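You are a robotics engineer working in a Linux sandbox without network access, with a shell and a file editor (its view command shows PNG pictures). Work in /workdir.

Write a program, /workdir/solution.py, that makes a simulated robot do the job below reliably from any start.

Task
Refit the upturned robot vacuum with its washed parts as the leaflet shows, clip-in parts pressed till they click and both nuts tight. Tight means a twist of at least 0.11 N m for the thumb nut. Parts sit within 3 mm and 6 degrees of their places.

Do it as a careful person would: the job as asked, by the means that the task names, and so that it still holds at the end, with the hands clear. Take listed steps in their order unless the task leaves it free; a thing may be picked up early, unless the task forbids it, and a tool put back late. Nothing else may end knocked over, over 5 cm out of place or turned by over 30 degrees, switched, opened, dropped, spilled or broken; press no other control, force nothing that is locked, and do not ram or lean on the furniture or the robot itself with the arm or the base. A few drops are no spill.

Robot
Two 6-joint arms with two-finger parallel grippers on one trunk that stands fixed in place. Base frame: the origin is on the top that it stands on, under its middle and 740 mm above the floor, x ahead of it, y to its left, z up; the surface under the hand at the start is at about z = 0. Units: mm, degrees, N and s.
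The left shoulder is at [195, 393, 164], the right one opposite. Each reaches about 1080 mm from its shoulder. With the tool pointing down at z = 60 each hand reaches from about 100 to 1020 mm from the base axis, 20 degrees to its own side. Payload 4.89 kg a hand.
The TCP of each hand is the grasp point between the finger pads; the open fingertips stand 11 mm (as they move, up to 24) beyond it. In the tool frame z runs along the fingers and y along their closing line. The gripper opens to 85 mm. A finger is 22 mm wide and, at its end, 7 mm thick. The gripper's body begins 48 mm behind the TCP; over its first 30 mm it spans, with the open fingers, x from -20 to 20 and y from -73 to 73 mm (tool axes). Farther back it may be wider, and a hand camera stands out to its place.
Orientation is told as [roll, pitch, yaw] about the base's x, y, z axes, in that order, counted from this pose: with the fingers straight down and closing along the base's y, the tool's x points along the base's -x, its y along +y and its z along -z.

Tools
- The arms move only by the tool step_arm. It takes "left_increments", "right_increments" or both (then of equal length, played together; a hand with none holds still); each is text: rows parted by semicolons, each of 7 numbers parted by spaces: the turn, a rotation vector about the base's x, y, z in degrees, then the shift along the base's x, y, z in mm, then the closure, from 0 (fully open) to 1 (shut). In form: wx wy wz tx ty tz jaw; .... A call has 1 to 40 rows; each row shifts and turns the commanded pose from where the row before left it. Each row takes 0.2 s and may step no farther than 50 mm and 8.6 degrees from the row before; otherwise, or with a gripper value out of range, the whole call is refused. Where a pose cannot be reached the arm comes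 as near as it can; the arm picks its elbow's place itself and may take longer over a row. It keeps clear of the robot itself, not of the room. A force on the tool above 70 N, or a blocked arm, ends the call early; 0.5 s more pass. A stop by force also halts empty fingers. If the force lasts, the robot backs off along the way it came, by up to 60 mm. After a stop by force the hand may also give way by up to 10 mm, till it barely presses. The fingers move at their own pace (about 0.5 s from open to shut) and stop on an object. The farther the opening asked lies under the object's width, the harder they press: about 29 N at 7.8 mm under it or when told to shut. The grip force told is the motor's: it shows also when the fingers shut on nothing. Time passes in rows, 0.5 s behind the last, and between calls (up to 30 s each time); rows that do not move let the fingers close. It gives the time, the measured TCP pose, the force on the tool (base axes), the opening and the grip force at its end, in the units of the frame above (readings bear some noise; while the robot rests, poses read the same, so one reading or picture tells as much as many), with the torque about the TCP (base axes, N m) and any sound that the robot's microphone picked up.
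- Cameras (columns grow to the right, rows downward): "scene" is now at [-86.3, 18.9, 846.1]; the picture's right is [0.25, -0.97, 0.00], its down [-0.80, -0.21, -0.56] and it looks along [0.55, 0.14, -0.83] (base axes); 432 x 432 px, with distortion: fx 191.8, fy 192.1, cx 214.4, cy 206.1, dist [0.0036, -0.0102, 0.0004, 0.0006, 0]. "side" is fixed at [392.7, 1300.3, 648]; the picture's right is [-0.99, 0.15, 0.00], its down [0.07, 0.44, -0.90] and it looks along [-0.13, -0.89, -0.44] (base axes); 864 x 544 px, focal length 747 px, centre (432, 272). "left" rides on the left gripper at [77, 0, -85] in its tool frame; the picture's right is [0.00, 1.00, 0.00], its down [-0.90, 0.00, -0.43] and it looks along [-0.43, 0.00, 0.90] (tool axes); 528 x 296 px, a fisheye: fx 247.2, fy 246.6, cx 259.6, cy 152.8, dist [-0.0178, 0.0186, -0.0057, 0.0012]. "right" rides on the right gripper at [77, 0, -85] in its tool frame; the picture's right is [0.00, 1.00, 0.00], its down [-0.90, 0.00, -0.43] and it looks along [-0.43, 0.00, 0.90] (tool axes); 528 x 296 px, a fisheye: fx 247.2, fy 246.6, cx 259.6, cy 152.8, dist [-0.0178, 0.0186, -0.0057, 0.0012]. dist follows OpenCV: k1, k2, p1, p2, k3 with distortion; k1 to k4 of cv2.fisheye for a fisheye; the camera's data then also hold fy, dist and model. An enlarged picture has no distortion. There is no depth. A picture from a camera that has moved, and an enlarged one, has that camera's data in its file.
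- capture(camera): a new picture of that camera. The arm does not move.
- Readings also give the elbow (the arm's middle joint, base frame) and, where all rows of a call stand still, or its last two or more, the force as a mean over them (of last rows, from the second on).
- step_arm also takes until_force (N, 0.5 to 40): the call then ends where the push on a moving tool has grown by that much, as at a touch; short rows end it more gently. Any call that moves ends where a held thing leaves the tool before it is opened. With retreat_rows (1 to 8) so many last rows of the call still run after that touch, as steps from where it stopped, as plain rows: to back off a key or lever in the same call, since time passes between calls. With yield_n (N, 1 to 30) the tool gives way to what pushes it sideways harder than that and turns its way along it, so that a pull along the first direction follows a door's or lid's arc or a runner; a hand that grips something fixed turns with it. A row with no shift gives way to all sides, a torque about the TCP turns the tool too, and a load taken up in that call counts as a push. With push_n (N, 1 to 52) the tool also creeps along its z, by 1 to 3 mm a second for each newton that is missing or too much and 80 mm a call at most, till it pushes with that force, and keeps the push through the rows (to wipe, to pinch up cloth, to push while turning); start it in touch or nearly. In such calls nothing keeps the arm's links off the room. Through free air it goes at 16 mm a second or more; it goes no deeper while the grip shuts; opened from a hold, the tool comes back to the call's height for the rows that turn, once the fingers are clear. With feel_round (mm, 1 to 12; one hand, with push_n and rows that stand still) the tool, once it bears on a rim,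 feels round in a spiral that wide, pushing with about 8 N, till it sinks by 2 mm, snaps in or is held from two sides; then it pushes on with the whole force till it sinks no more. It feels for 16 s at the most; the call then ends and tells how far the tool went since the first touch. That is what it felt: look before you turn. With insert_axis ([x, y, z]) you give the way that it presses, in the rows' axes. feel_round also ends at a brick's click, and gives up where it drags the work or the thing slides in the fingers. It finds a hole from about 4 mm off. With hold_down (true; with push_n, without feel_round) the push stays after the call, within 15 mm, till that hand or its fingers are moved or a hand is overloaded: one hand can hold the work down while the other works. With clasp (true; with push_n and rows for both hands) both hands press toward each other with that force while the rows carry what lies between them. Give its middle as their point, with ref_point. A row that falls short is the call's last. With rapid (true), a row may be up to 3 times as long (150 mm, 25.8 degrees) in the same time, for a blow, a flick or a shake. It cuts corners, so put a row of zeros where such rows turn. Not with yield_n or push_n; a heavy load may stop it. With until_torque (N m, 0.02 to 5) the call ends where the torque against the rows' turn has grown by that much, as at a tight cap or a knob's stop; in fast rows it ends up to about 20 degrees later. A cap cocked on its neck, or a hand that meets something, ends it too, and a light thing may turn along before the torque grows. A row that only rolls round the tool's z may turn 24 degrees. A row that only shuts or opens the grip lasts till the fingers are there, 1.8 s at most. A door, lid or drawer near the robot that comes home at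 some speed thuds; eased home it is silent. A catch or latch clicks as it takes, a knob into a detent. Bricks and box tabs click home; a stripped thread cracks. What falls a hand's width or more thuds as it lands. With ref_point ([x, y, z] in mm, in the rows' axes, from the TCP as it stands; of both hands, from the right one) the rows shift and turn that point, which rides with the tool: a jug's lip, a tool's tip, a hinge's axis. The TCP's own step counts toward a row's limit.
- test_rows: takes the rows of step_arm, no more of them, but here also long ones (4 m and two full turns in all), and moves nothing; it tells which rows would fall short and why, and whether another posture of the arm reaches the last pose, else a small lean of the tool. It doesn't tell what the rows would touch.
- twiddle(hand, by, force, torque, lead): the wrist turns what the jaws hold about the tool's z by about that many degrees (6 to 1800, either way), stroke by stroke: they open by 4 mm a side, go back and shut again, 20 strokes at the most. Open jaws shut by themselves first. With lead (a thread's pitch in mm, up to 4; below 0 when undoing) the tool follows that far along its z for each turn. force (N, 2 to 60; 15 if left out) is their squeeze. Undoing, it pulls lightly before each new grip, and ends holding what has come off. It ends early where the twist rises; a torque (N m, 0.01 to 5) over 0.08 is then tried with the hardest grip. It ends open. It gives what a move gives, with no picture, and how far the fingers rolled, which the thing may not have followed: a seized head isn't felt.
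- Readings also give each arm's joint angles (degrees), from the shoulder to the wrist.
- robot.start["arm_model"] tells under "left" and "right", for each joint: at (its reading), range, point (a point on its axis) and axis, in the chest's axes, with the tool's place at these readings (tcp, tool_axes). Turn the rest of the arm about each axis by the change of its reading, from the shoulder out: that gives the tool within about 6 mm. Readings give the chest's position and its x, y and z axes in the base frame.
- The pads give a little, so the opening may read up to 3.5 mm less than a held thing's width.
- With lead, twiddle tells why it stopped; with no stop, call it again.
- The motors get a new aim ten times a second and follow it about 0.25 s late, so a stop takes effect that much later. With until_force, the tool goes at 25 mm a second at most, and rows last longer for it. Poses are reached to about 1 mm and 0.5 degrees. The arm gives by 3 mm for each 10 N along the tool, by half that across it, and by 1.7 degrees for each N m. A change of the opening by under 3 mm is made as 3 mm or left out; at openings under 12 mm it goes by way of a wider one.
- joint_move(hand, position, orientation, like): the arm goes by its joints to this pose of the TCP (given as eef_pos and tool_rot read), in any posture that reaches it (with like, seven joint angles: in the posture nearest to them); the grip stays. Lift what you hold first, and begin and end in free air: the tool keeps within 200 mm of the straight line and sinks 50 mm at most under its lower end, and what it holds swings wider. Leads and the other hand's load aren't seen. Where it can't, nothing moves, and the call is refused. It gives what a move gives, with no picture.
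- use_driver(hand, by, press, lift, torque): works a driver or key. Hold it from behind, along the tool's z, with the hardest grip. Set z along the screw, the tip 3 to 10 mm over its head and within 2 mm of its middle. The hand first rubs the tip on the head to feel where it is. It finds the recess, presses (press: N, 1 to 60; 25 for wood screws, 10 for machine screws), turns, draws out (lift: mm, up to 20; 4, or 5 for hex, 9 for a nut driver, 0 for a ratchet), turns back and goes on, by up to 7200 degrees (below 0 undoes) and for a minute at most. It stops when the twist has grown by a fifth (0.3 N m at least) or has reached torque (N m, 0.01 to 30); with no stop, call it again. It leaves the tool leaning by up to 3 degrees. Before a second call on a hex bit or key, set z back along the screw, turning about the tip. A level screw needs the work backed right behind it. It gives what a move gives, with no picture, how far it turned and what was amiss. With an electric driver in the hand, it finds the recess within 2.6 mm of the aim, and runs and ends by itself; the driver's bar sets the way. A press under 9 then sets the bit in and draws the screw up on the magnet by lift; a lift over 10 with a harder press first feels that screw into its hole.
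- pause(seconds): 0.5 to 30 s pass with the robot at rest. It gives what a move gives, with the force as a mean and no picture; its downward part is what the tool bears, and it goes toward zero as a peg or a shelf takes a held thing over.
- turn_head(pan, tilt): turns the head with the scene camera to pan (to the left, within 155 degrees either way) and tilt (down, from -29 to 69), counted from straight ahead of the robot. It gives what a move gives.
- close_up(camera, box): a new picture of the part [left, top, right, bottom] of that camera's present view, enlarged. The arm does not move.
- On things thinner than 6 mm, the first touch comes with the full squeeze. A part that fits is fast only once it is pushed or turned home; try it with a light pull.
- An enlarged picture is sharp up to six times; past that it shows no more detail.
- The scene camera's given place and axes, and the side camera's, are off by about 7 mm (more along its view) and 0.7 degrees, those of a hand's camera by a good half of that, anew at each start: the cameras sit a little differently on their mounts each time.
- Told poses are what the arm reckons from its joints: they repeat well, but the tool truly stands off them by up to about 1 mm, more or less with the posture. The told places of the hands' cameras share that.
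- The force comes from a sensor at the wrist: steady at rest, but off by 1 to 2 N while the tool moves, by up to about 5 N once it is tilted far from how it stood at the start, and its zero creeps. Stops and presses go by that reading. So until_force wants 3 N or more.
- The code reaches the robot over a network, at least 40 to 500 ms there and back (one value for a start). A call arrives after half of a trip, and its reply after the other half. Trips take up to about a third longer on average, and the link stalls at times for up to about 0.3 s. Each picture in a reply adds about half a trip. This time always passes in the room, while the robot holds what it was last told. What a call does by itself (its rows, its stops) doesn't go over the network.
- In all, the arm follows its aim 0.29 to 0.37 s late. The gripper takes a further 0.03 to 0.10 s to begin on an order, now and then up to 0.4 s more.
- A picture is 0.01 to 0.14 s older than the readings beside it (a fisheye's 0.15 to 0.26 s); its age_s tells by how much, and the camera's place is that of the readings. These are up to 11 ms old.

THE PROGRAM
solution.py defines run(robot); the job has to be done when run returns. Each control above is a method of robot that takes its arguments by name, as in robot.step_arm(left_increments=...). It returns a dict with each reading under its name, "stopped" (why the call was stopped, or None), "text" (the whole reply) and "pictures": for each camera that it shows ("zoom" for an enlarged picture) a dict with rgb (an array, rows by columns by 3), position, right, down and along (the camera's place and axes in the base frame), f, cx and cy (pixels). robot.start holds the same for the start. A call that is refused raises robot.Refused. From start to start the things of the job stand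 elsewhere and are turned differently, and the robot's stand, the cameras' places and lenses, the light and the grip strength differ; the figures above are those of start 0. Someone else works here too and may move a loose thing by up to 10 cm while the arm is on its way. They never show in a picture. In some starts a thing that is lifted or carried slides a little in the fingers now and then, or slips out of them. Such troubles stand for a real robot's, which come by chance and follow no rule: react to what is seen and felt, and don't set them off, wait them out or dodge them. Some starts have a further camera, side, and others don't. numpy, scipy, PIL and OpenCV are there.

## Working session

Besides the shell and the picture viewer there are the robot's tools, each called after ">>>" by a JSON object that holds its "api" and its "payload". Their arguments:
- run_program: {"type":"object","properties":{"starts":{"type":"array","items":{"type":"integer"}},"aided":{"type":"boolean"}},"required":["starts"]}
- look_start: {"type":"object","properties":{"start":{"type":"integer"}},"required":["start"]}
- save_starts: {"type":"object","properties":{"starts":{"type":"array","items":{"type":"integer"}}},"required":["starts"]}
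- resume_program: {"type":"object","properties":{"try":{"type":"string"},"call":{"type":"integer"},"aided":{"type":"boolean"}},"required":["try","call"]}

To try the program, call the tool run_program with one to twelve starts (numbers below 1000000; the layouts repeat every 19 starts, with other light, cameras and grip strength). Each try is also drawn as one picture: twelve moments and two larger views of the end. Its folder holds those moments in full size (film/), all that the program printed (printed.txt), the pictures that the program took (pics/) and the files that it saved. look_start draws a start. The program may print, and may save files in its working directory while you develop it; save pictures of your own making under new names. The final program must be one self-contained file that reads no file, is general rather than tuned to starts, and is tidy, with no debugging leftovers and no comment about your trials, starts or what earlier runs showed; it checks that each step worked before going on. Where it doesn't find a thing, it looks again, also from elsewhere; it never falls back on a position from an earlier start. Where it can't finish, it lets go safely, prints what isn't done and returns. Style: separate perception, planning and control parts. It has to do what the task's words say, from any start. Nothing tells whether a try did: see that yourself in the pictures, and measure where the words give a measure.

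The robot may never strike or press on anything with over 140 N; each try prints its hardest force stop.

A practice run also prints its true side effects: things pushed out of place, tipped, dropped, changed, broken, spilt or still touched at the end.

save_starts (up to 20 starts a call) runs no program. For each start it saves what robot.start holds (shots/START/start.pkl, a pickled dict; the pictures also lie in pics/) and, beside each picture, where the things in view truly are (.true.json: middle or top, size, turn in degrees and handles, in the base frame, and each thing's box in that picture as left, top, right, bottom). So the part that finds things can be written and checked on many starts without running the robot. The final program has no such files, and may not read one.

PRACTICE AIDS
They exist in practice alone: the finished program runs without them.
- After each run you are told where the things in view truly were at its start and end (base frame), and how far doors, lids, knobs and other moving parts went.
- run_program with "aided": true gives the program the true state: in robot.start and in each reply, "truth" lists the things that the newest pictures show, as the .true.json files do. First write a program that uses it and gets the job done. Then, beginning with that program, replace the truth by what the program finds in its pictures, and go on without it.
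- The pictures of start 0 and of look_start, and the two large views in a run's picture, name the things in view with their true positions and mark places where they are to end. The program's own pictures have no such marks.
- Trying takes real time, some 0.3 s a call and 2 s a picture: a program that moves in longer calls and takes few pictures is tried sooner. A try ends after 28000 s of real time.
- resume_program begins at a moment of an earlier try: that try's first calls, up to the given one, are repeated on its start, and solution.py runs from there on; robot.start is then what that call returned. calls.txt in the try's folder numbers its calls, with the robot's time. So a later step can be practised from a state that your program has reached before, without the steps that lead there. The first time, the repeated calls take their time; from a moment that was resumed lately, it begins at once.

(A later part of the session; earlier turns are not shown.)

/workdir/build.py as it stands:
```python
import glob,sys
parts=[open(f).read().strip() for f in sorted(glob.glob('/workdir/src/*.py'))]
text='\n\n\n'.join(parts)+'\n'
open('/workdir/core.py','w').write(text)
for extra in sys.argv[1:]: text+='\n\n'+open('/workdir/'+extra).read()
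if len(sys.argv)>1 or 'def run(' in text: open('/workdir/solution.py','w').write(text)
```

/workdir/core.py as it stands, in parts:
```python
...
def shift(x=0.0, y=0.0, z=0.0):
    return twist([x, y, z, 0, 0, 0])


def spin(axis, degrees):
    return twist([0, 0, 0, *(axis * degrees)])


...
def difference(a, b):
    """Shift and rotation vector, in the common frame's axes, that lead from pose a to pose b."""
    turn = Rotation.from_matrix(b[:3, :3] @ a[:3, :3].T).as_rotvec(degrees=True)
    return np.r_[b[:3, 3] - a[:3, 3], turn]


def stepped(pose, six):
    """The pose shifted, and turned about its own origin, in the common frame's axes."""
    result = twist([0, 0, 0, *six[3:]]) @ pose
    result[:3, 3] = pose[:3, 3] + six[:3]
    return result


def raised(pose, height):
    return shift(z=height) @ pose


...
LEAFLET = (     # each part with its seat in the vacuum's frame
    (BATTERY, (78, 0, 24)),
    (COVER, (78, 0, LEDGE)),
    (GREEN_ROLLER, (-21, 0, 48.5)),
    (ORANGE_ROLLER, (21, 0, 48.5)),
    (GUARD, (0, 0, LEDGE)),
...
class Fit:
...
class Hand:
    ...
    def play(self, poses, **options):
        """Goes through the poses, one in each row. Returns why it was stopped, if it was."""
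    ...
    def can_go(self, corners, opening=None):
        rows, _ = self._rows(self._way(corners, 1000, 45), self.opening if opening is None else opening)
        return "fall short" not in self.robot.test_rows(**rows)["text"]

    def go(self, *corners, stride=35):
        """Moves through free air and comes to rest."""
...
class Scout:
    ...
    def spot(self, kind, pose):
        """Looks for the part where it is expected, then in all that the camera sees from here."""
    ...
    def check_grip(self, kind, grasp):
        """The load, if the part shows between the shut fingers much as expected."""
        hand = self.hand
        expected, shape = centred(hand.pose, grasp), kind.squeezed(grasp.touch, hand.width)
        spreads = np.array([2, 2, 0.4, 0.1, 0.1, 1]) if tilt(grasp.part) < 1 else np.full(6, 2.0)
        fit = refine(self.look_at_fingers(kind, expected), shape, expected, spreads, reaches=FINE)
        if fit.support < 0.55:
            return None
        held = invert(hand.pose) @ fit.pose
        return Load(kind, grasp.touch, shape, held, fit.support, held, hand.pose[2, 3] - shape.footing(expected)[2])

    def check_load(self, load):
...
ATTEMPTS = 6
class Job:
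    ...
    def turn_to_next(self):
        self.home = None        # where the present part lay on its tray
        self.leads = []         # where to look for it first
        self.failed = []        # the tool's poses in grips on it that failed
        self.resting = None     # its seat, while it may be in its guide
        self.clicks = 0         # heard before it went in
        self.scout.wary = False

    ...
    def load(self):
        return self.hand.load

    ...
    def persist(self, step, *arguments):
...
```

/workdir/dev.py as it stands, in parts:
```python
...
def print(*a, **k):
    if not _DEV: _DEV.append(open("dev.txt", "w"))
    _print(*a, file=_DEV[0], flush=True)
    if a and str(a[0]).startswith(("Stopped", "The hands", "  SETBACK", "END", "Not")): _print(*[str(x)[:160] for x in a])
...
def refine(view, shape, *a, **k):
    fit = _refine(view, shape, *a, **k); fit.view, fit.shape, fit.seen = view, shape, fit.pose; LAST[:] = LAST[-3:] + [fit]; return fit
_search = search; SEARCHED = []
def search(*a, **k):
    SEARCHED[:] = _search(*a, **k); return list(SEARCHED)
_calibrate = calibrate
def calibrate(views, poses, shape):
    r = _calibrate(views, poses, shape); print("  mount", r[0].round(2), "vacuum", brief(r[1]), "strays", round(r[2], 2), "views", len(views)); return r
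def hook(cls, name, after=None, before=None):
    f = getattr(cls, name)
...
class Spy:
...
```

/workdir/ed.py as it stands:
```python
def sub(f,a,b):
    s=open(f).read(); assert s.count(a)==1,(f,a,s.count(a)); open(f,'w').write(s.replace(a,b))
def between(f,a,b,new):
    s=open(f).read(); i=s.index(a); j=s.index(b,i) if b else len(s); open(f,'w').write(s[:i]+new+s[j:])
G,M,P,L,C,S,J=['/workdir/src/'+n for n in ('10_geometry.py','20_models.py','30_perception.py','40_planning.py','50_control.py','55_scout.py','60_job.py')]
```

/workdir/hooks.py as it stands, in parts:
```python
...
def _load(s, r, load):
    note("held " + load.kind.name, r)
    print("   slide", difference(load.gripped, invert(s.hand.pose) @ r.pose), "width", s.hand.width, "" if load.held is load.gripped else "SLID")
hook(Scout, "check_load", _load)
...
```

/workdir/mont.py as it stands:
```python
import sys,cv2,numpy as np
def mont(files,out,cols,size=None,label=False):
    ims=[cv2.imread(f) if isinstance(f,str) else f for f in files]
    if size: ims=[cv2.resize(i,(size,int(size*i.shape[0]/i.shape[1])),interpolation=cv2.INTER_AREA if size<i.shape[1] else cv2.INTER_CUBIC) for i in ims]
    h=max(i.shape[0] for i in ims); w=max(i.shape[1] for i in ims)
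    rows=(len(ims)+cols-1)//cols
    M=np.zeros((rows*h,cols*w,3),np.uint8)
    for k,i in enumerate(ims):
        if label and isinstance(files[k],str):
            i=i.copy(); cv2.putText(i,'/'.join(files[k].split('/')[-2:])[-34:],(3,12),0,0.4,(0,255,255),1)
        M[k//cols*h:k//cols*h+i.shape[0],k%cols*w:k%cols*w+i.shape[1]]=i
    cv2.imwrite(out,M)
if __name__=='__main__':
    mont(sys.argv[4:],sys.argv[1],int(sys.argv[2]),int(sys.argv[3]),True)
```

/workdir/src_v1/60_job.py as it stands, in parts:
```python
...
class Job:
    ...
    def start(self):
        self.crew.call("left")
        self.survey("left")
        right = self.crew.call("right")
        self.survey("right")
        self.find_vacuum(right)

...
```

```bash
cd /workdir; cut -c1-170 runs/022_start32/dev.txt | head -90
```

```text
  RECOVER [ 259.4  193.4  165.4 -179.4] t=350.0
  [1] trouble [0. 0. 0. 0.] tilt 0.0 s0.00 n0 c1.00
== drive module (0, -112, 39.4) #2 t=351
  [2] spot drive module [ 240.4  257.9   17.6 -179.6] tilt 57.9 s0.86 n80 c0.61
  [3] spot drive module [239.8 256.7  18.2 179.1] tilt 58.8 s0.81 n80 c0.58
  grip by right yaw -91 lean 26 #9
  [4] NOT GRIPPED drive module [240.1 256.9  18.5 179.6] tilt 58.4 s0.39 n27 c0.61
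   width 76.0 grip 26.7 vs expected [ 0.02 -0.03 -0.31 -0.36  0.25 -0.03]
  GRIP FAILED #14 [ 0.4  0.2 71.9  0.1 -0.   0.2] [0.5, -2.6, -0.9] 85.2
  [5] spot drive module [239.8 256.8  17.8 179.1] tilt 58.8 s0.80 n80 c0.58
  grip by right yaw -91 lean 25 #19
  [6] NOT GRIPPED drive module [239.  257.8  18.6 178.4] tilt 58.8 s0.40 n31 c0.56
   width 76.0 grip 26.3 vs expected [ 0.53 -0.29 -1.18  0.15 -0.04  0.53]
  GRIP FAILED #24 [ 0.3  0.1 71.6  0.   0.  -0.1] [0.3, -2.6, -0.4] 85.2
  [7] spot drive module [238.8 257.   17.9 178.5] tilt 58.2 s0.80 n81 c0.55
  grip by right yaw -91 lean 24 #29
  [8] NOT GRIPPED drive module [238.5 257.5  18.4 177.6] tilt 58.6 s0.38 n30 c0.58
   width 76.0 grip 26.3 vs expected [ 0.32 -0.39 -0.63  0.33 -0.24  0.76]
  GRIP FAILED #34 [ 0.2  0.1 71.  -0.2  0.1 -0.1] [0.6, -2.3, -0.7] 85.2
  SETBACK in take #34: the drive module could not be gripped
  RECOVER [239.6 275.  105.4  88.6] t=400.1
  [9] trouble [0. 0. 0. 0.] tilt 0.0 s0.00 n0 c1.00
== drive module (0, -112, 39.4) #37 t=404
  [10] spot drive module [239.  257.   19.7 179. ] tilt 61.5 s0.91 n71 c0.66
  [11] spot drive module [238.5 257.3  18.  178.1] tilt 58.0 s0.81 n82 c0.55
  grip by right yaw -92 lean 22 #46
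  [12] NOT GRIPPED drive module [237.9 257.6  17.9 177.8] tilt 56.7 s0.47 n42 c0.49
   width 76.0 grip 26.0 vs expected [ 0.22 -0.51 -0.11  0.12  1.09  0.48]
  GRIP FAILED #51 [ 0.5  0.4 71.7  0.2 -0.1  0.2] [0.5, -2.6, -1.0] 85.2
  [13] spot drive module [237.8 257.3  17.9 177.9] tilt 57.7 s0.80 n82 c0.56
  grip by right yaw -92 lean 25 #56
  [14] NOT GRIPPED drive module [238.  257.8  18.  177.9] tilt 57.3 s0.41 n29 c0.56
   width 76.0 grip 26.6 vs expected [ 0.35 -0.4  -0.3  -0.    0.27  0.36]
  GRIP FAILED #61 [ 0.4  0.3 71.6  0.1  0.   0.4] [1.0, -2.3, -0.8] 85.2
  [15] spot drive module [237.9 257.4  17.8 178.2] tilt 57.8 s0.78 n79 c0.55
  grip by right yaw -92 lean 25 #66
  [16] NOT GRIPPED drive module [237.8 258.6  18.5 178.2] tilt 58.1 s0.46 n35 c0.56
   width 76.0 grip 26.1 vs expected [ 0.73  0.13 -1.11  0.01 -0.38  0.15]
  GRIP FAILED #71 [-0.3  0.5 72.   0.1 -0.2  0.1] [0.6, -2.3, -0.8] 85.2
  SETBACK in take #71: the drive module could not be gripped
  RECOVER [238.2 275.8 106.4  88.3] t=479.9
  [17] trouble [0. 0. 0. 0.] tilt 0.0 s0.00 n0 c1.00
== drive module (0, -112, 39.4) #74 t=483
  [-] rough drive module nothing
  survey left ((array([55.,  0.,  0.]), 370),) #74
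  [19] rough drive module [237.4 316.4   3.8   0.6] tilt 0.1 s0.75 n87 c0.80
  [20] spot drive module [239.5 315.6   4.5   0.4] tilt 0.1 s0.86 n106 c0.76
  grip by right yaw 0 lean 0 #84
  [21] gripped drive module [ 239.3  315.8    4.7 -179.5] tilt 0.1 s0.84 n50 c0.71
   width 18.0 grip 28.2 vs expected [ 0.05 -0.22 -0.18  0.01 -0.   -0.16]
  [22] held drive module [ 371.  -108.3  106.9 -179.5] tilt 0.1 s0.85 n55 c0.45
   slide [-0.06  0.34  4.64  0.05 -0.07  0.  ] width 18.0 SLID
  [23] anchor [350.7   2.8   0.    0.5] tilt 0.0 s0.87 n277 c0.80
    feel 6 True #95 [-0.1  0.  15.3  0.1  0.1 -0. ] [0.0, -0.1, -4.3] 18.0
  HEARD #96 snap
    feel 38 True #96 [ 0.4  0.1 -0.2  0.  -0.1  0.1] [1.2, -0.2, 0.2] 18.0
  lower -> True
== drive module (0, 112, 39.4) #98 t=528
  [24] rough drive module [259.3 295.6   4.3  95.4] tilt 0.0 s0.53 n48 c0.70
  survey left ((array([55.,  0.,  0.]), 370),) #98
  [25] rough drive module [225.6 265.3   4.2  -0.9] tilt 0.0 s0.50 n62 c0.78
  survey right ((array([55.,  0.,  0.]), 370),) #103
  [26] rough drive module [225.6 265.3   4.2  -0.9] tilt 0.0 s0.50 n62 c0.78
  survey left ((array([-60.,  -0.,  -0.]), 270),) #106
  [27] rough drive module [238.8 258.3   4.2 178.1] tilt 0.0 s0.37 n32 c0.88
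  survey right ((array([-60.,  -0.,  -0.]), 270),) #110
  [28] rough drive module [238.8 258.3   4.2 178.1] tilt 0.0 s0.37 n32 c0.88
  survey left ((array([130.,   0.,   0.]), 270),) #113
  [29] rough drive module [ 431.1 -224.9    4.3  174.3] tilt 0.0 s0.49 n40 c0.36
  survey right ((array([130.,   0.,   0.]), 270),) #120
  [30] rough drive module [ 507.8 -271.9    4.2   88.6] tilt 0.0 s0.51 n49 c0.48
  [31] MISSED drive module [239.4 256.8   4.2   2.8] tilt 0.0 s0.48 n40 c0.68
  [32] rough drive module [ 507.8 -271.9    4.2   88.6] tilt 0.0 s0.51 n49 c0.48
  survey left ((array([55.,  0.,  0.]), 370),) #127
  [33] rough drive module [225.6 257.7   4.    1. ] tilt 0.0 s0.49 n61 c0.79
  survey right ((array([55.,  0.,  0.]), 370),) #132
  [34] rough drive module [225.6 257.7   4.    1. ] tilt 0.0 s0.49 n61 c0.79
  survey left ((array([-60.,  -0.,  -0.]), 270),) #135
  [35] rough drive module [239.3 257.    4.  179.8] tilt 0.0 s0.43 n40 c0.85
  survey right ((array([-60.,  -0.,  -0.]), 270),) #139
  [36] rough drive module [239.3 257.    4.  179.8] tilt 0.0 s0.43 n40 c0.85
  survey left ((array([130.,   0.,   0.]), 270),) #142
  [37] rough drive module [ 429.6 -224.9    4.2  174.5] tilt 0.0 s0.52 n42 c0.36
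  survey right ((array([130.,   0.,   0.]), 270),) #149
  [38] rough drive module [ 511.  -247.4    4.3   94.8] tilt 0.0 s0.47 n46 c0.52
  [39] MISSED drive module [240.6 264.3   4.4   2.3] tilt 0.1 s0.44 n54 c0.71
  [40] rough drive module [ 511.  -247.4    4.3   94.8] tilt 0.0 s0.47 n46 c0.52
  survey left ((array([55.,  0.,  0.]), 370),) #156
  [41] rough drive module [225.7 257.7   4.1   0.9] tilt 0.0 s0.48 n60 c0.78
  survey right ((array([55.,  0.,  0.]), 370),) #161
```

```bash
cd /workdir && tail -45 runs/022_start32/dev.txt | cut -c1-170; python3 mont.py /tmp/m.png 3 560 runs/022_start32/n003.jpg runs/022_start32/n004.jpg runs/022_start32/n012.jpg $(ls runs/022_start32/n*.jpg | tail -12 | head -6)
```

```text
  [100] rough drive module [193.1 251.7   4.3  93.1] tilt 0.0 s0.51 n53 c0.53
  survey left ((array([130.,   0.,   0.]), 270),) #374
  [101] rough drive module [ 429.  -225.1    4.2  174.8] tilt 0.0 s0.52 n41 c0.35
  survey right ((array([130.,   0.,   0.]), 270),) #381
  [102] rough drive module [ 507.6 -270.9    4.4   88.8] tilt 0.0 s0.53 n51 c0.48
  [103] MISSED drive module [ 510.8 -286.5    4.3   80.7] tilt 0.0 s0.50 n52 c0.57
  SETBACK in take #388: the drive module could not be gripped
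  RECOVER [ 488.8 -303.5  129.7  -97.2] t=1069.6
  [104] trouble [0. 0. 0. 0.] tilt 0.0 s0.00 n0 c1.00
== drive module (0, 112, 39.4) #391 t=1074
  [105] rough drive module [ 507.6 -270.9    4.4   88.8] tilt 0.0 s0.53 n51 c0.48
  survey left ((array([55.,  0.,  0.]), 370),) #391
  [106] rough drive module [225.5 257.6   4.    0.6] tilt 0.0 s0.50 n63 c0.79
  survey right ((array([55.,  0.,  0.]), 370),) #397
  [107] rough drive module [225.5 257.6   4.    0.6] tilt 0.0 s0.50 n63 c0.79
  survey left ((array([-60.,  -0.,  -0.]), 270),) #400
  [108] rough drive module [193.  251.4   4.1  92.8] tilt 0.0 s0.49 n51 c0.55
  survey right ((array([-60.,  -0.,  -0.]), 270),) #405
  [109] rough drive module [193.  251.4   4.1  92.8] tilt 0.0 s0.49 n51 c0.55
  survey left ((array([130.,   0.,   0.]), 270),) #408
  [110] rough drive module [ 428.5 -225.3    4.3  174.6] tilt 0.0 s0.51 n41 c0.35
  survey right ((array([130.,   0.,   0.]), 270),) #415
  [111] rough drive module [ 511.  -247.5    4.2   95.2] tilt 0.0 s0.50 n48 c0.55
  [112] spot drive module [ 239.1  246.4   21.5 -179.6] tilt 89.8 s0.95 n88 c0.64
  [113] spot drive module [ 239.2  245.4   21.4 -179.5] tilt 90.8 s0.95 n86 c0.63
  grip by right yaw -90 lean 26 #427
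  [114] gripped drive module [ 239.4  245.6   21.4 -179.6] tilt 90.4 s0.94 n61 c0.69
   width 76.0 grip 26.3 vs expected [ 0.23 -0.49  0.   -0.01  0.49  0.17]
  PUT BACK
  [115] held drive module [ 239.6  245.    40.5 -179.7] tilt 90.4 s0.97 n59 c0.77
   slide [-0.19  0.43 -0.15  0.01  0.05  0.14] width 76.0 SLID
    feel 3.5 True #435 [  0.4 -24.3   3.6  65.9   0.4   0.4] [0.3, -0.1, 1.7] 76.0
  [116] put back [0. 0. 0. 0.] tilt 0.0 s0.00 n0 c1.00
  [117] spot drive module [239.5 236.2   4.7   0.9] tilt 0.0 s0.84 n98 c0.77
  grip by right yaw 1 lean 0 #443
  [118] gripped drive module [239.5 236.3   4.8   0.4] tilt 0.2 s0.85 n50 c0.60
   width 18.0 grip 27.6 vs expected [ 0.02 -0.08 -0.15 -0.02 -0.    0.32]
  [119] held drive module [370.4 115.  112.3   0.5] tilt 0.2 s0.83 n50 c0.34
   slide [-0.04 -0.16 -0.06 -0.07 -0.06 -0.11] width 18.0 SLID
  [120] anchor [350.9   2.8   0.4   0.5] tilt 0.0 s0.95 n301 c0.80
    feel 6 True #455 [ 0.3 -0.4 18.7  0.1  0.1 -0.1] [0.9, -1.2, -0.7] 18.0
  HEARD #456 snap
    feel 38 True #456 [ 0.3  0.1  0.4  0.1 -0.1 -0.2] [0.9, -1.3, 1.0] 18.0
  lower -> True
END fitted 7 t=1209
```

View /tmp/m.png

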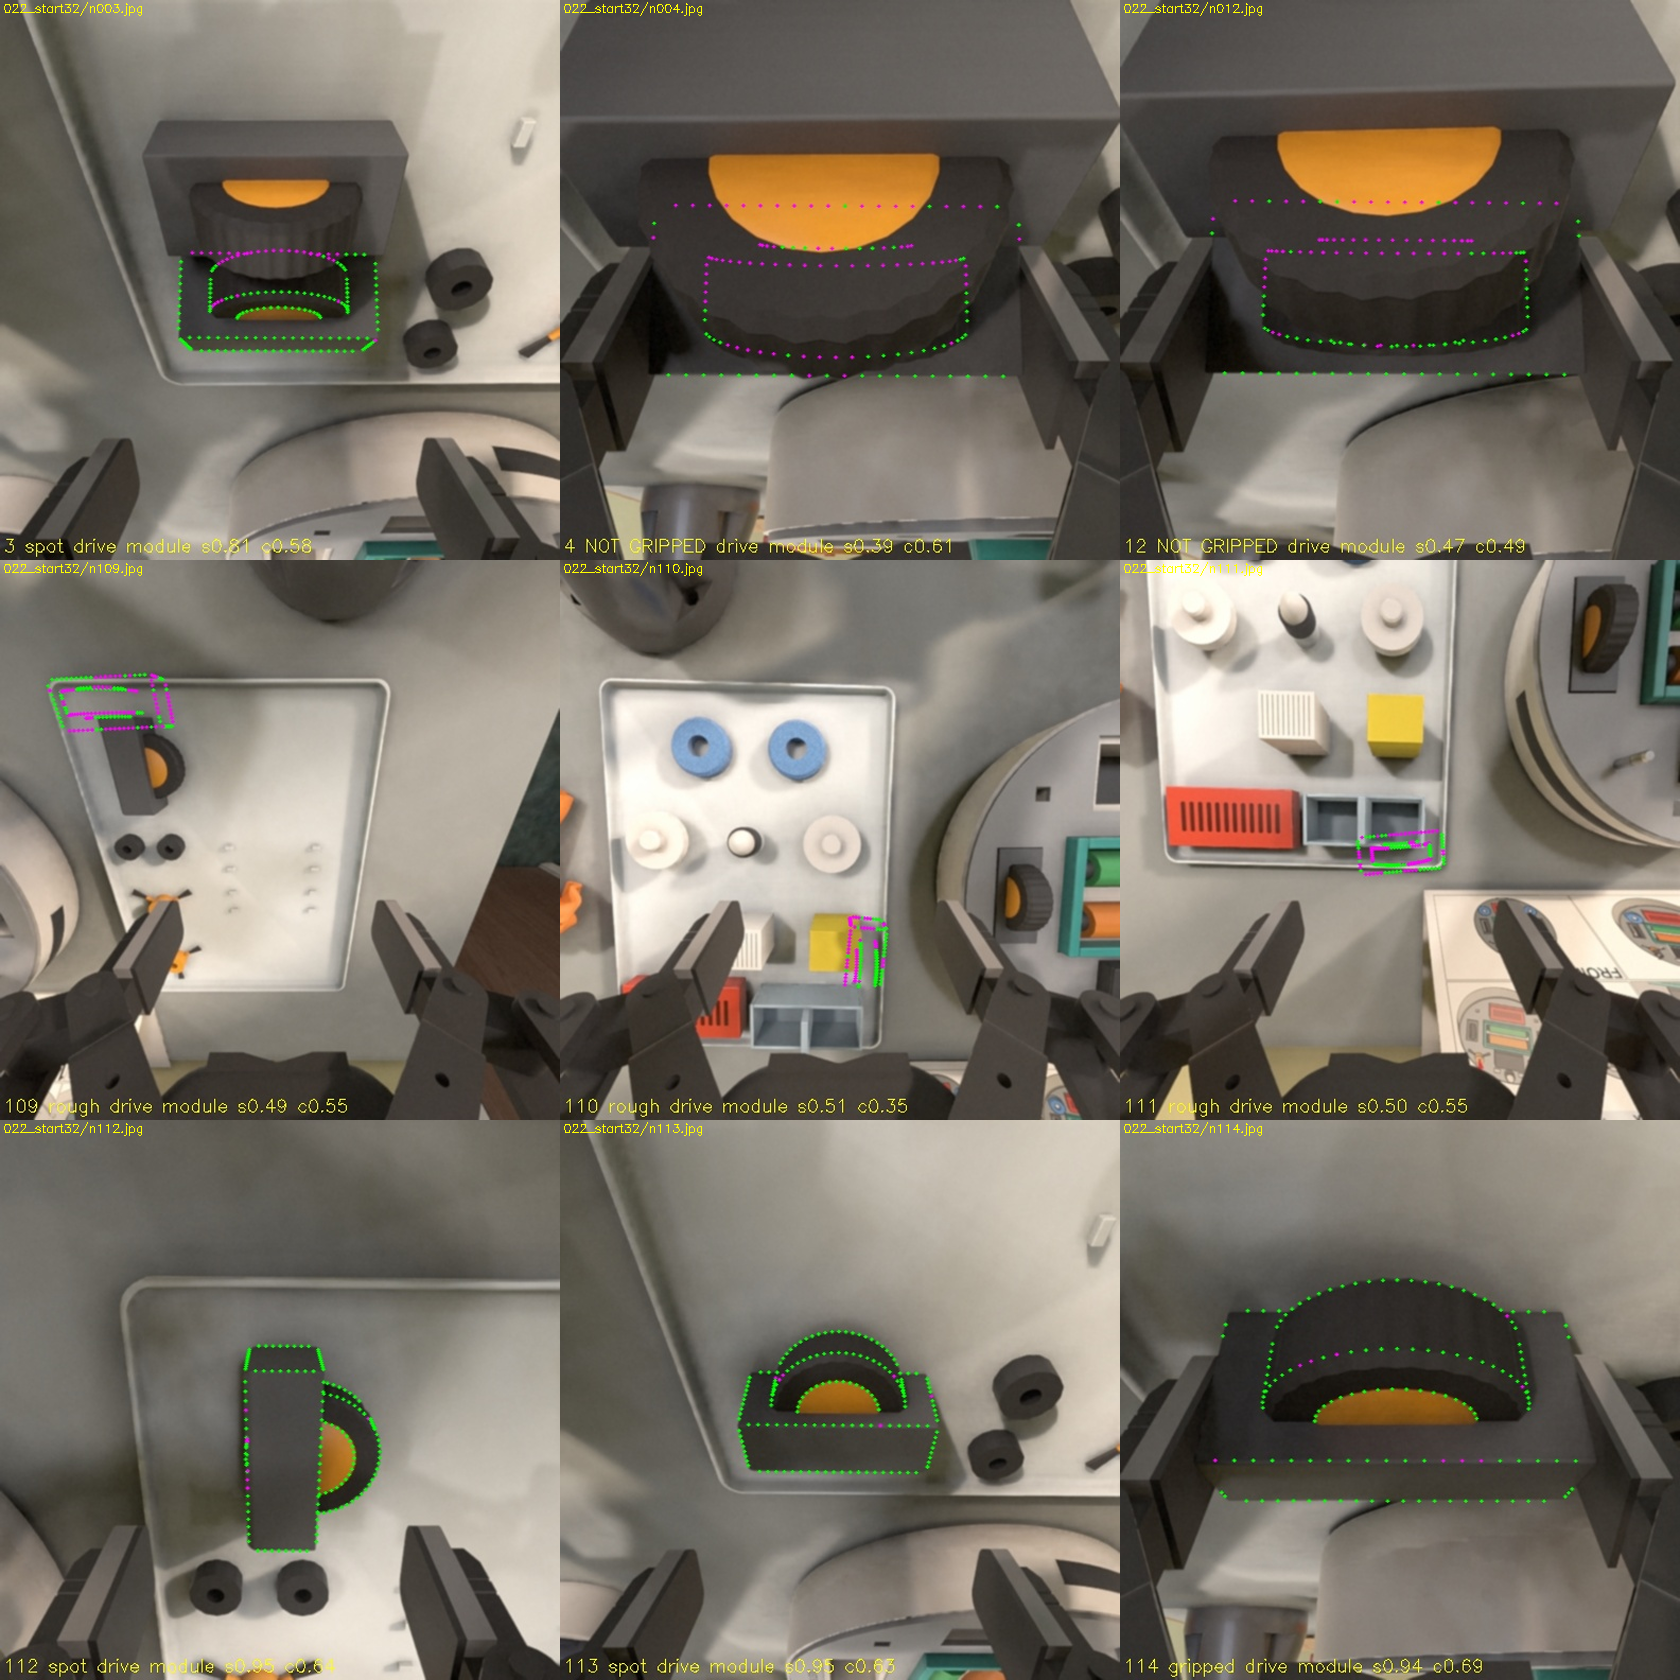

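```bash
cd /workdir && python3 - <<'E'
from ed import *
sub(S,'''            if fit:
                return fit
        return None

    # ---- parts in the fingers''','''            if fit:
                return fit
        if self.wary:
            return None
        self.wary = True
        return self.spot(kind, pose)

    # ---- parts in the fingers''')
sub(S,'''        """The load, if the part shows between the shut fingers much as expected."""''',
'''        """The load, if the part shows between the shut fingers much as expected; a fallen one may be hidden."""''')
sub(S,'''        if fit.support < 0.55:
            return None
        held =''','''        if fit.support < 0.55:
            if grasp.touch is kind.grip:
                return None
            fit = Fit(expected, 0.7, 0)
        held =''')
sub('hooks.py','"" if load.held is load.gripped else "SLID"','"SLID" if np.abs(difference(load.gripped, load.held)).max() > 1 else ""')
E
cat > run_drop.py <<'E'
_rng = [None]; _dropped = []
_line_up = Job.line_up
def _dropping(s, seat):
    hand = s.hand
    if seat + (s.load.kind.name,) not in _dropped and s.load.kind in DROP:
        _dropped.append(seat + (s.load.kind.name,))
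        rng = _rng[0]; a = rng.uniform(0, 360); t = rng.uniform(*TILT)
        kind = s.load.kind
        if kind.clamps and kind.period:
            ax = (hand.pose @ s.load.held @ spin(Z, kind.clamps[0].turn))[:3, 1]; a = np.degrees(np.arctan2(ax[1], ax[0])) + rng.uniform(-15, 15) + 180 * rng.integers(2)
        for k in (1, -1, 0):
            goal = stepped(hand.aim, np.r_[0, 0, 55, k * t * np.cos(np.radians(a)), k * t * np.sin(np.radians(a)), 0])
            goal = shift(*((hand.aim @ s.load.held)[:2, 3] - (goal @ s.load.held)[:2, 3]), 0) @ goal
            if hand.can_go([goal]): break
        hand.go(raised(hand.aim, 45), goal)
        print("  INJECT", kind.name, "tilt %.0f" % (k * t), "#%d" % SPY[0].count)
        hand.opening = hand.width + 14
        hand.play([hand.aim] * 3 + [raised(hand.aim, 20)])
    return _line_up(s, seat)
Job.line_up = _dropping
DROP = [kind for kind, _ in LEAFLET]; TILT = (10, 40)
def run(robot):
    spy = Spy(robot); job = Job(spy); _rng[0] = np.random.default_rng(int(abs(robot.start["right_eef_pos"][0]) * 10))
    job.persist(job.begin)
    global ATTEMPTS; ATTEMPTS = 3
    for kind, seat in LEAFLET:
        try: job.persist(job.fit, kind, seat)
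        except Setback as e:
            print("Not fitted", kind.name, e)
            try: job.persist(job.withdraw)
            except Setback: pass
            job.turn_to_next()
    job.persist(job.withdraw)
E
python3 build.py dev.py hooks.py run_drop.py && python3 -c "import solution"
```

```text
(no output)
```

>>> {"api": "run_program", "payload": {"starts": [3,7]}}

```text
start 3: the program ran to its end; ended at 2330 s after 1231 calls; force stops 1, the hardest at 86 N; side effects: none; picture: runs/023_start3/film.png
truly, at the start (base frame, mm): robot vacuum middle [360.0, 0.0, 46.0], turned -90.0 degrees; battery pack middle [269.0, 398.0, 28.0], turned -89.0 degrees; orange roller middle [387.0, 365.0, 18.0], turned -89.0 degrees; green roller middle [332.0, 364.0, 18.0], turned -89.0 degrees; side brush middle [487.0, 243.0, 11.0], turned -89.0 degrees; side brush middle [402.0, 241.0, 11.0], turned -89.0 degrees; dust cup middle [487.0, -263.0, 31.0], turned -87.0 degrees; foam filter middle [406.0, -243.0, 29.0], turned -87.0 degrees; pleated filter middle [410.0, -328.0, 29.0], turned -87.0 degrees; mop pad middle [231.0, -292.0, 10.0], turned -87.0 degrees; mop pad middle [236.0, -382.0, 10.0], turned -87.0 degrees; battery cover middle [211.0, 391.0, 12.0], turned -89.0 degrees; drive module middle [238.0, 302.0, 30.0], turned -89.0 degrees; drive module middle [240.0, 236.0, 30.0], turned -89.0 degrees; castor middle [321.0, -333.0, 24.0], turned -87.0 degrees; roller guard middle [470.0, 367.0, 11.0], turned -89.0 degrees
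truly, at the end (base frame, mm): robot vacuum middle [360.0, 0.0, 46.0], turned -90.0 degrees; battery pack middle [438.0, 1.0, 48.0], turned 90.0 degrees; orange roller middle [382.0, 0.0, 63.0], turned -90.0 degrees; green roller middle [340.0, 0.0, 63.0], turned -90.0 degrees; side brush middle [444.0, 95.0, 83.0], turned 38.0 degrees; side brush middle [456.0, -89.0, 73.0], turned -90.0 degrees; dust cup middle [267.0, 1.0, 51.0], turned -90.0 degrees; foam filter middle [266.0, 28.0, 53.0], turned -90.0 degrees; pleated filter middle [267.0, -25.0, 53.0], turned 90.0 degrees; mop pad middle [280.0, -96.0, 84.0], turned 1.0 degrees; mop pad middle [281.0, -98.0, 72.0], turned 4.0 degrees; battery cover middle [438.0, 20.0, 73.0], turned 90.0 degrees; drive module middle [360.0, -112.0, 66.0], turned 90.0 degrees; drive module middle [360.0, 112.0, 66.0], turned -90.0 degrees; castor middle [487.0, 0.0, 70.0], turned -57.0 degrees; roller guard middle [360.0, 0.0, 69.0], turned -90.0 degrees
 orange roller slipped out of the fingers
  SETBACK in put_in #313: the roller guard slipped out of the fingers
  SETBACK in put_in #357: the drive module slipped out of the fingers
  SETBACK in put_in #414: the drive module slipped out of the fingers
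  SETBACK in put_in #453: the dust cup slipped out of the fingers
  SETBACK in put_in #502: the pleated filter slipped out of the fingers
  SETBACK in put_in #551: the foam filter slipped out of the fingers
  SETBACK in put_in #598: the dust lid slipped out of the fingers
  SETBACK in put_in #640: the castor slipped out of the fingers
  SETBACK in put_in #676: the side brush slipped out of the fingers
  SETBACK in put_in #721: the side brush slipped out of the fingers
  SETBACK in line_up #734: the side brush slipped out of the fingers
  SETBACK in secure #768: the side brush is not in its seat
Not fitted side brush the side brush is not in its seat
END fitted 12 t=1392
  SETBACK in put_in #788: the thumb nut slipped out of the fingers
  SETBACK in take #802: no hand reaches the thumb nut
  SETBACK in take #818: the left hand was stopped on its way
Not fitted thumb nut the left hand was stopped on its way
END fitted 12 t=1514
  SETBACK in put_in #841: the thumb nut slipped out of the fingers
  SETBACK in take #862: the thumb nut could not be gripped
  SETBACK in take #886: the thumb nut could not be gripped
Not fitted thumb nut the thumb nut could not be gripped
END fitted 12 t=1642
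  SETBACK in put_in #910: the mop disc slipped out of the fingers
  SETBACK in line_up #943: the left hand does not reach the seat of the mop disc
  SETBACK in line_up #960: the left hand does not reach the seat of the mop disc
Not fitted mop disc the left hand does not reach the seat of the mop disc
  SETBACK in put_in #986: the mop disc slipped out of the fingers
  SETBACK in take #999: no hand reaches the mop disc
  SETBACK in take #1014: no hand reaches the mop disc
Not fitted mop disc no hand reaches the mop disc
END fitted 12 t=1948
  SETBACK in put_in #1036: the mop pad slipped out of the fingers
  SETBACK in secure #1062: the mop pad is not in its seat
  SETBACK in put_in #1157: the mop pad does not go in
Not fitted mop pad the mop pad does not go in
  SETBACK in rough_place #1182: the mop pad is not to be seen
  SETBACK in rough_place #1202: the mop pad is not to be seen
  SETBACK in rough_place #1222: the mop pad is not to be seen
Not fitted mop pad the mop pad is not to be seen
END fitted 12 t=2316
END fitted 12 t=2326

start 7: the program ran to its end; ended at 2062 s after 1155 calls; force stops 2, the hardest at 70 N; side effects: none; picture: runs/023_start7/film.png
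truly, at the start (base frame, mm): robot vacuum middle [360.0, 100.0, 46.0], turned -90.0 degrees; battery pack middle [288.0, 485.0, 28.0], turned -90.0 degrees; orange roller middle [405.0, 450.0, 18.0], turned -90.0 degrees; green roller middle [350.0, 450.0, 18.0], turned -90.0 degrees; side brush middle [503.0, 325.0, 11.0], turned -90.0 degrees; side brush middle [418.0, 325.0, 11.0], turned -90.0 degrees; dust cup middle [498.0, -168.0, 31.0], turned -90.0 degrees; foam filter middle [418.0, -144.0, 29.0], turned -90.0 degrees; pleated filter middle [418.0, -229.0, 29.0], turned -90.0 degrees; mop pad middle [241.0, -185.0, 10.0], turned -90.0 degrees; mop pad middle [242.0, -275.0, 10.0], turned -90.0 degrees; battery cover middle [230.0, 480.0, 12.0], turned -90.0 degrees; drive module middle [255.0, 390.0, 30.0], turned -90.0 degrees; drive module middle [255.0, 324.0, 30.0], turned -90.0 degrees; castor middle [328.0, -229.0, 24.0], turned -90.0 degrees; roller guard middle [488.0, 450.0, 11.0], turned -90.0 degrees
truly, at the end (base frame, mm): robot vacuum middle [360.0, 100.0, 46.0], turned -90.0 degrees; battery pack middle [438.0, 99.0, 48.0], turned -90.0 degrees; orange roller middle [382.0, 100.0, 63.0], turned -90.0 degrees; green roller middle [338.0, 101.0, 63.0], turned -90.0 degrees; side brush middle [456.0, 11.0, 73.0], turned -90.0 degrees; side brush middle [456.0, 189.0, 73.0], turned -90.0 degrees; dust cup middle [267.0, 101.0, 51.0], turned -90.0 degrees; foam filter middle [378.0, -148.0, 22.0], turned -92.0 degrees; pleated filter middle [266.0, 75.0, 53.0], turned 90.0 degrees; mop pad middle [280.0, 3.0, 81.0], turned -91.0 degrees; mop pad middle [281.0, 197.0, 72.0], turned 3.0 degrees; battery cover middle [438.0, 99.0, 70.0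], turned 90.0 degrees; drive module middle [359.0, -12.0, 66.0], turned -90.0 degrees; drive module middle [360.0, 212.0, 66.0], turned -90.0 degrees; castor middle [487.0, 99.0, 70.0], turned -79.0 degrees; roller guard middle [360.0, 100.0, 69.0], turned -90.0 degrees
  SETBACK in put_in #39: the battery pack slipped out of the fingers
  SETBACK in take #145: no hand reaches the battery cover
  SETBACK in put_in #181: the battery cover slipped out of the fingers
  SETBACK in put_in #230: the green roller slipped out of the fingers
  SETBACK in put_in #269: the orange roller slipped out of the fingers
  SETBACK in put_in #308: the roller guard slipped out of the fingers
  SETBACK in put_in #355: the drive module slipped out of the fingers
  SETBACK in put_in #396: the drive module slipped out of the fingers
  SETBACK in put_in #435: the dust cup slipped out of the fingers
  SETBACK in put_in #481: the pleated filter slipped out of the fingers
  SETBACK in put_in #525: the foam filter slipped out of the fingers
  SETBACK in take #559: the foam filter could not be gripped
  SETBACK in take #592: the foam filter could not be gripped
Not fitted foam filter the foam filter could not be gripped
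END fitted 9 t=960
  SETBACK in put_in #615: the dust lid slipped out of the fingers
  SETBACK in put_in #657: the castor slipped out of the fingers
  SETBACK in put_in #695: the side brush slipped out of the fingers
  SETBACK in put_in #741: the side brush slipped out of the fingers
  SETBACK in put_in #784: the thumb nut slipped out of the fingers
  SETBACK in put_in #835: the thumb nut slipped out of the fingers
  SETBACK in take #848: the left hand was stopped on its way
  SETBACK in take #866: the left hand was stopped on its way
Not fitted thumb nut the left hand was stopped on its way
END fitted 14 t=1550
  SETBACK in put_in #892: the mop disc slipped out of the fingers
  SETBACK in put_in #937: the mop disc slipped out of the fingers
  SETBACK in take #971: the mop disc could not be gripped
  SETBACK in take #1015: the mop disc could not be gripped
Not fitted mop disc the mop disc could not be gripped
END fitted 15 t=1841
  SETBACK in put_in #1044: the mop pad slipped out of the fingers
  SETBACK in put_in #1098: the mop pad slipped out of the fingers
  SETBACK in secure #1126: the mop pad is not in its seat
  SETBACK in rough_place #1147: the mop pad is not to be seen
Not fitted mop pad the mop pad is not to be seen
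END fitted 16 t=2052
END fitted 16 t=2059
```

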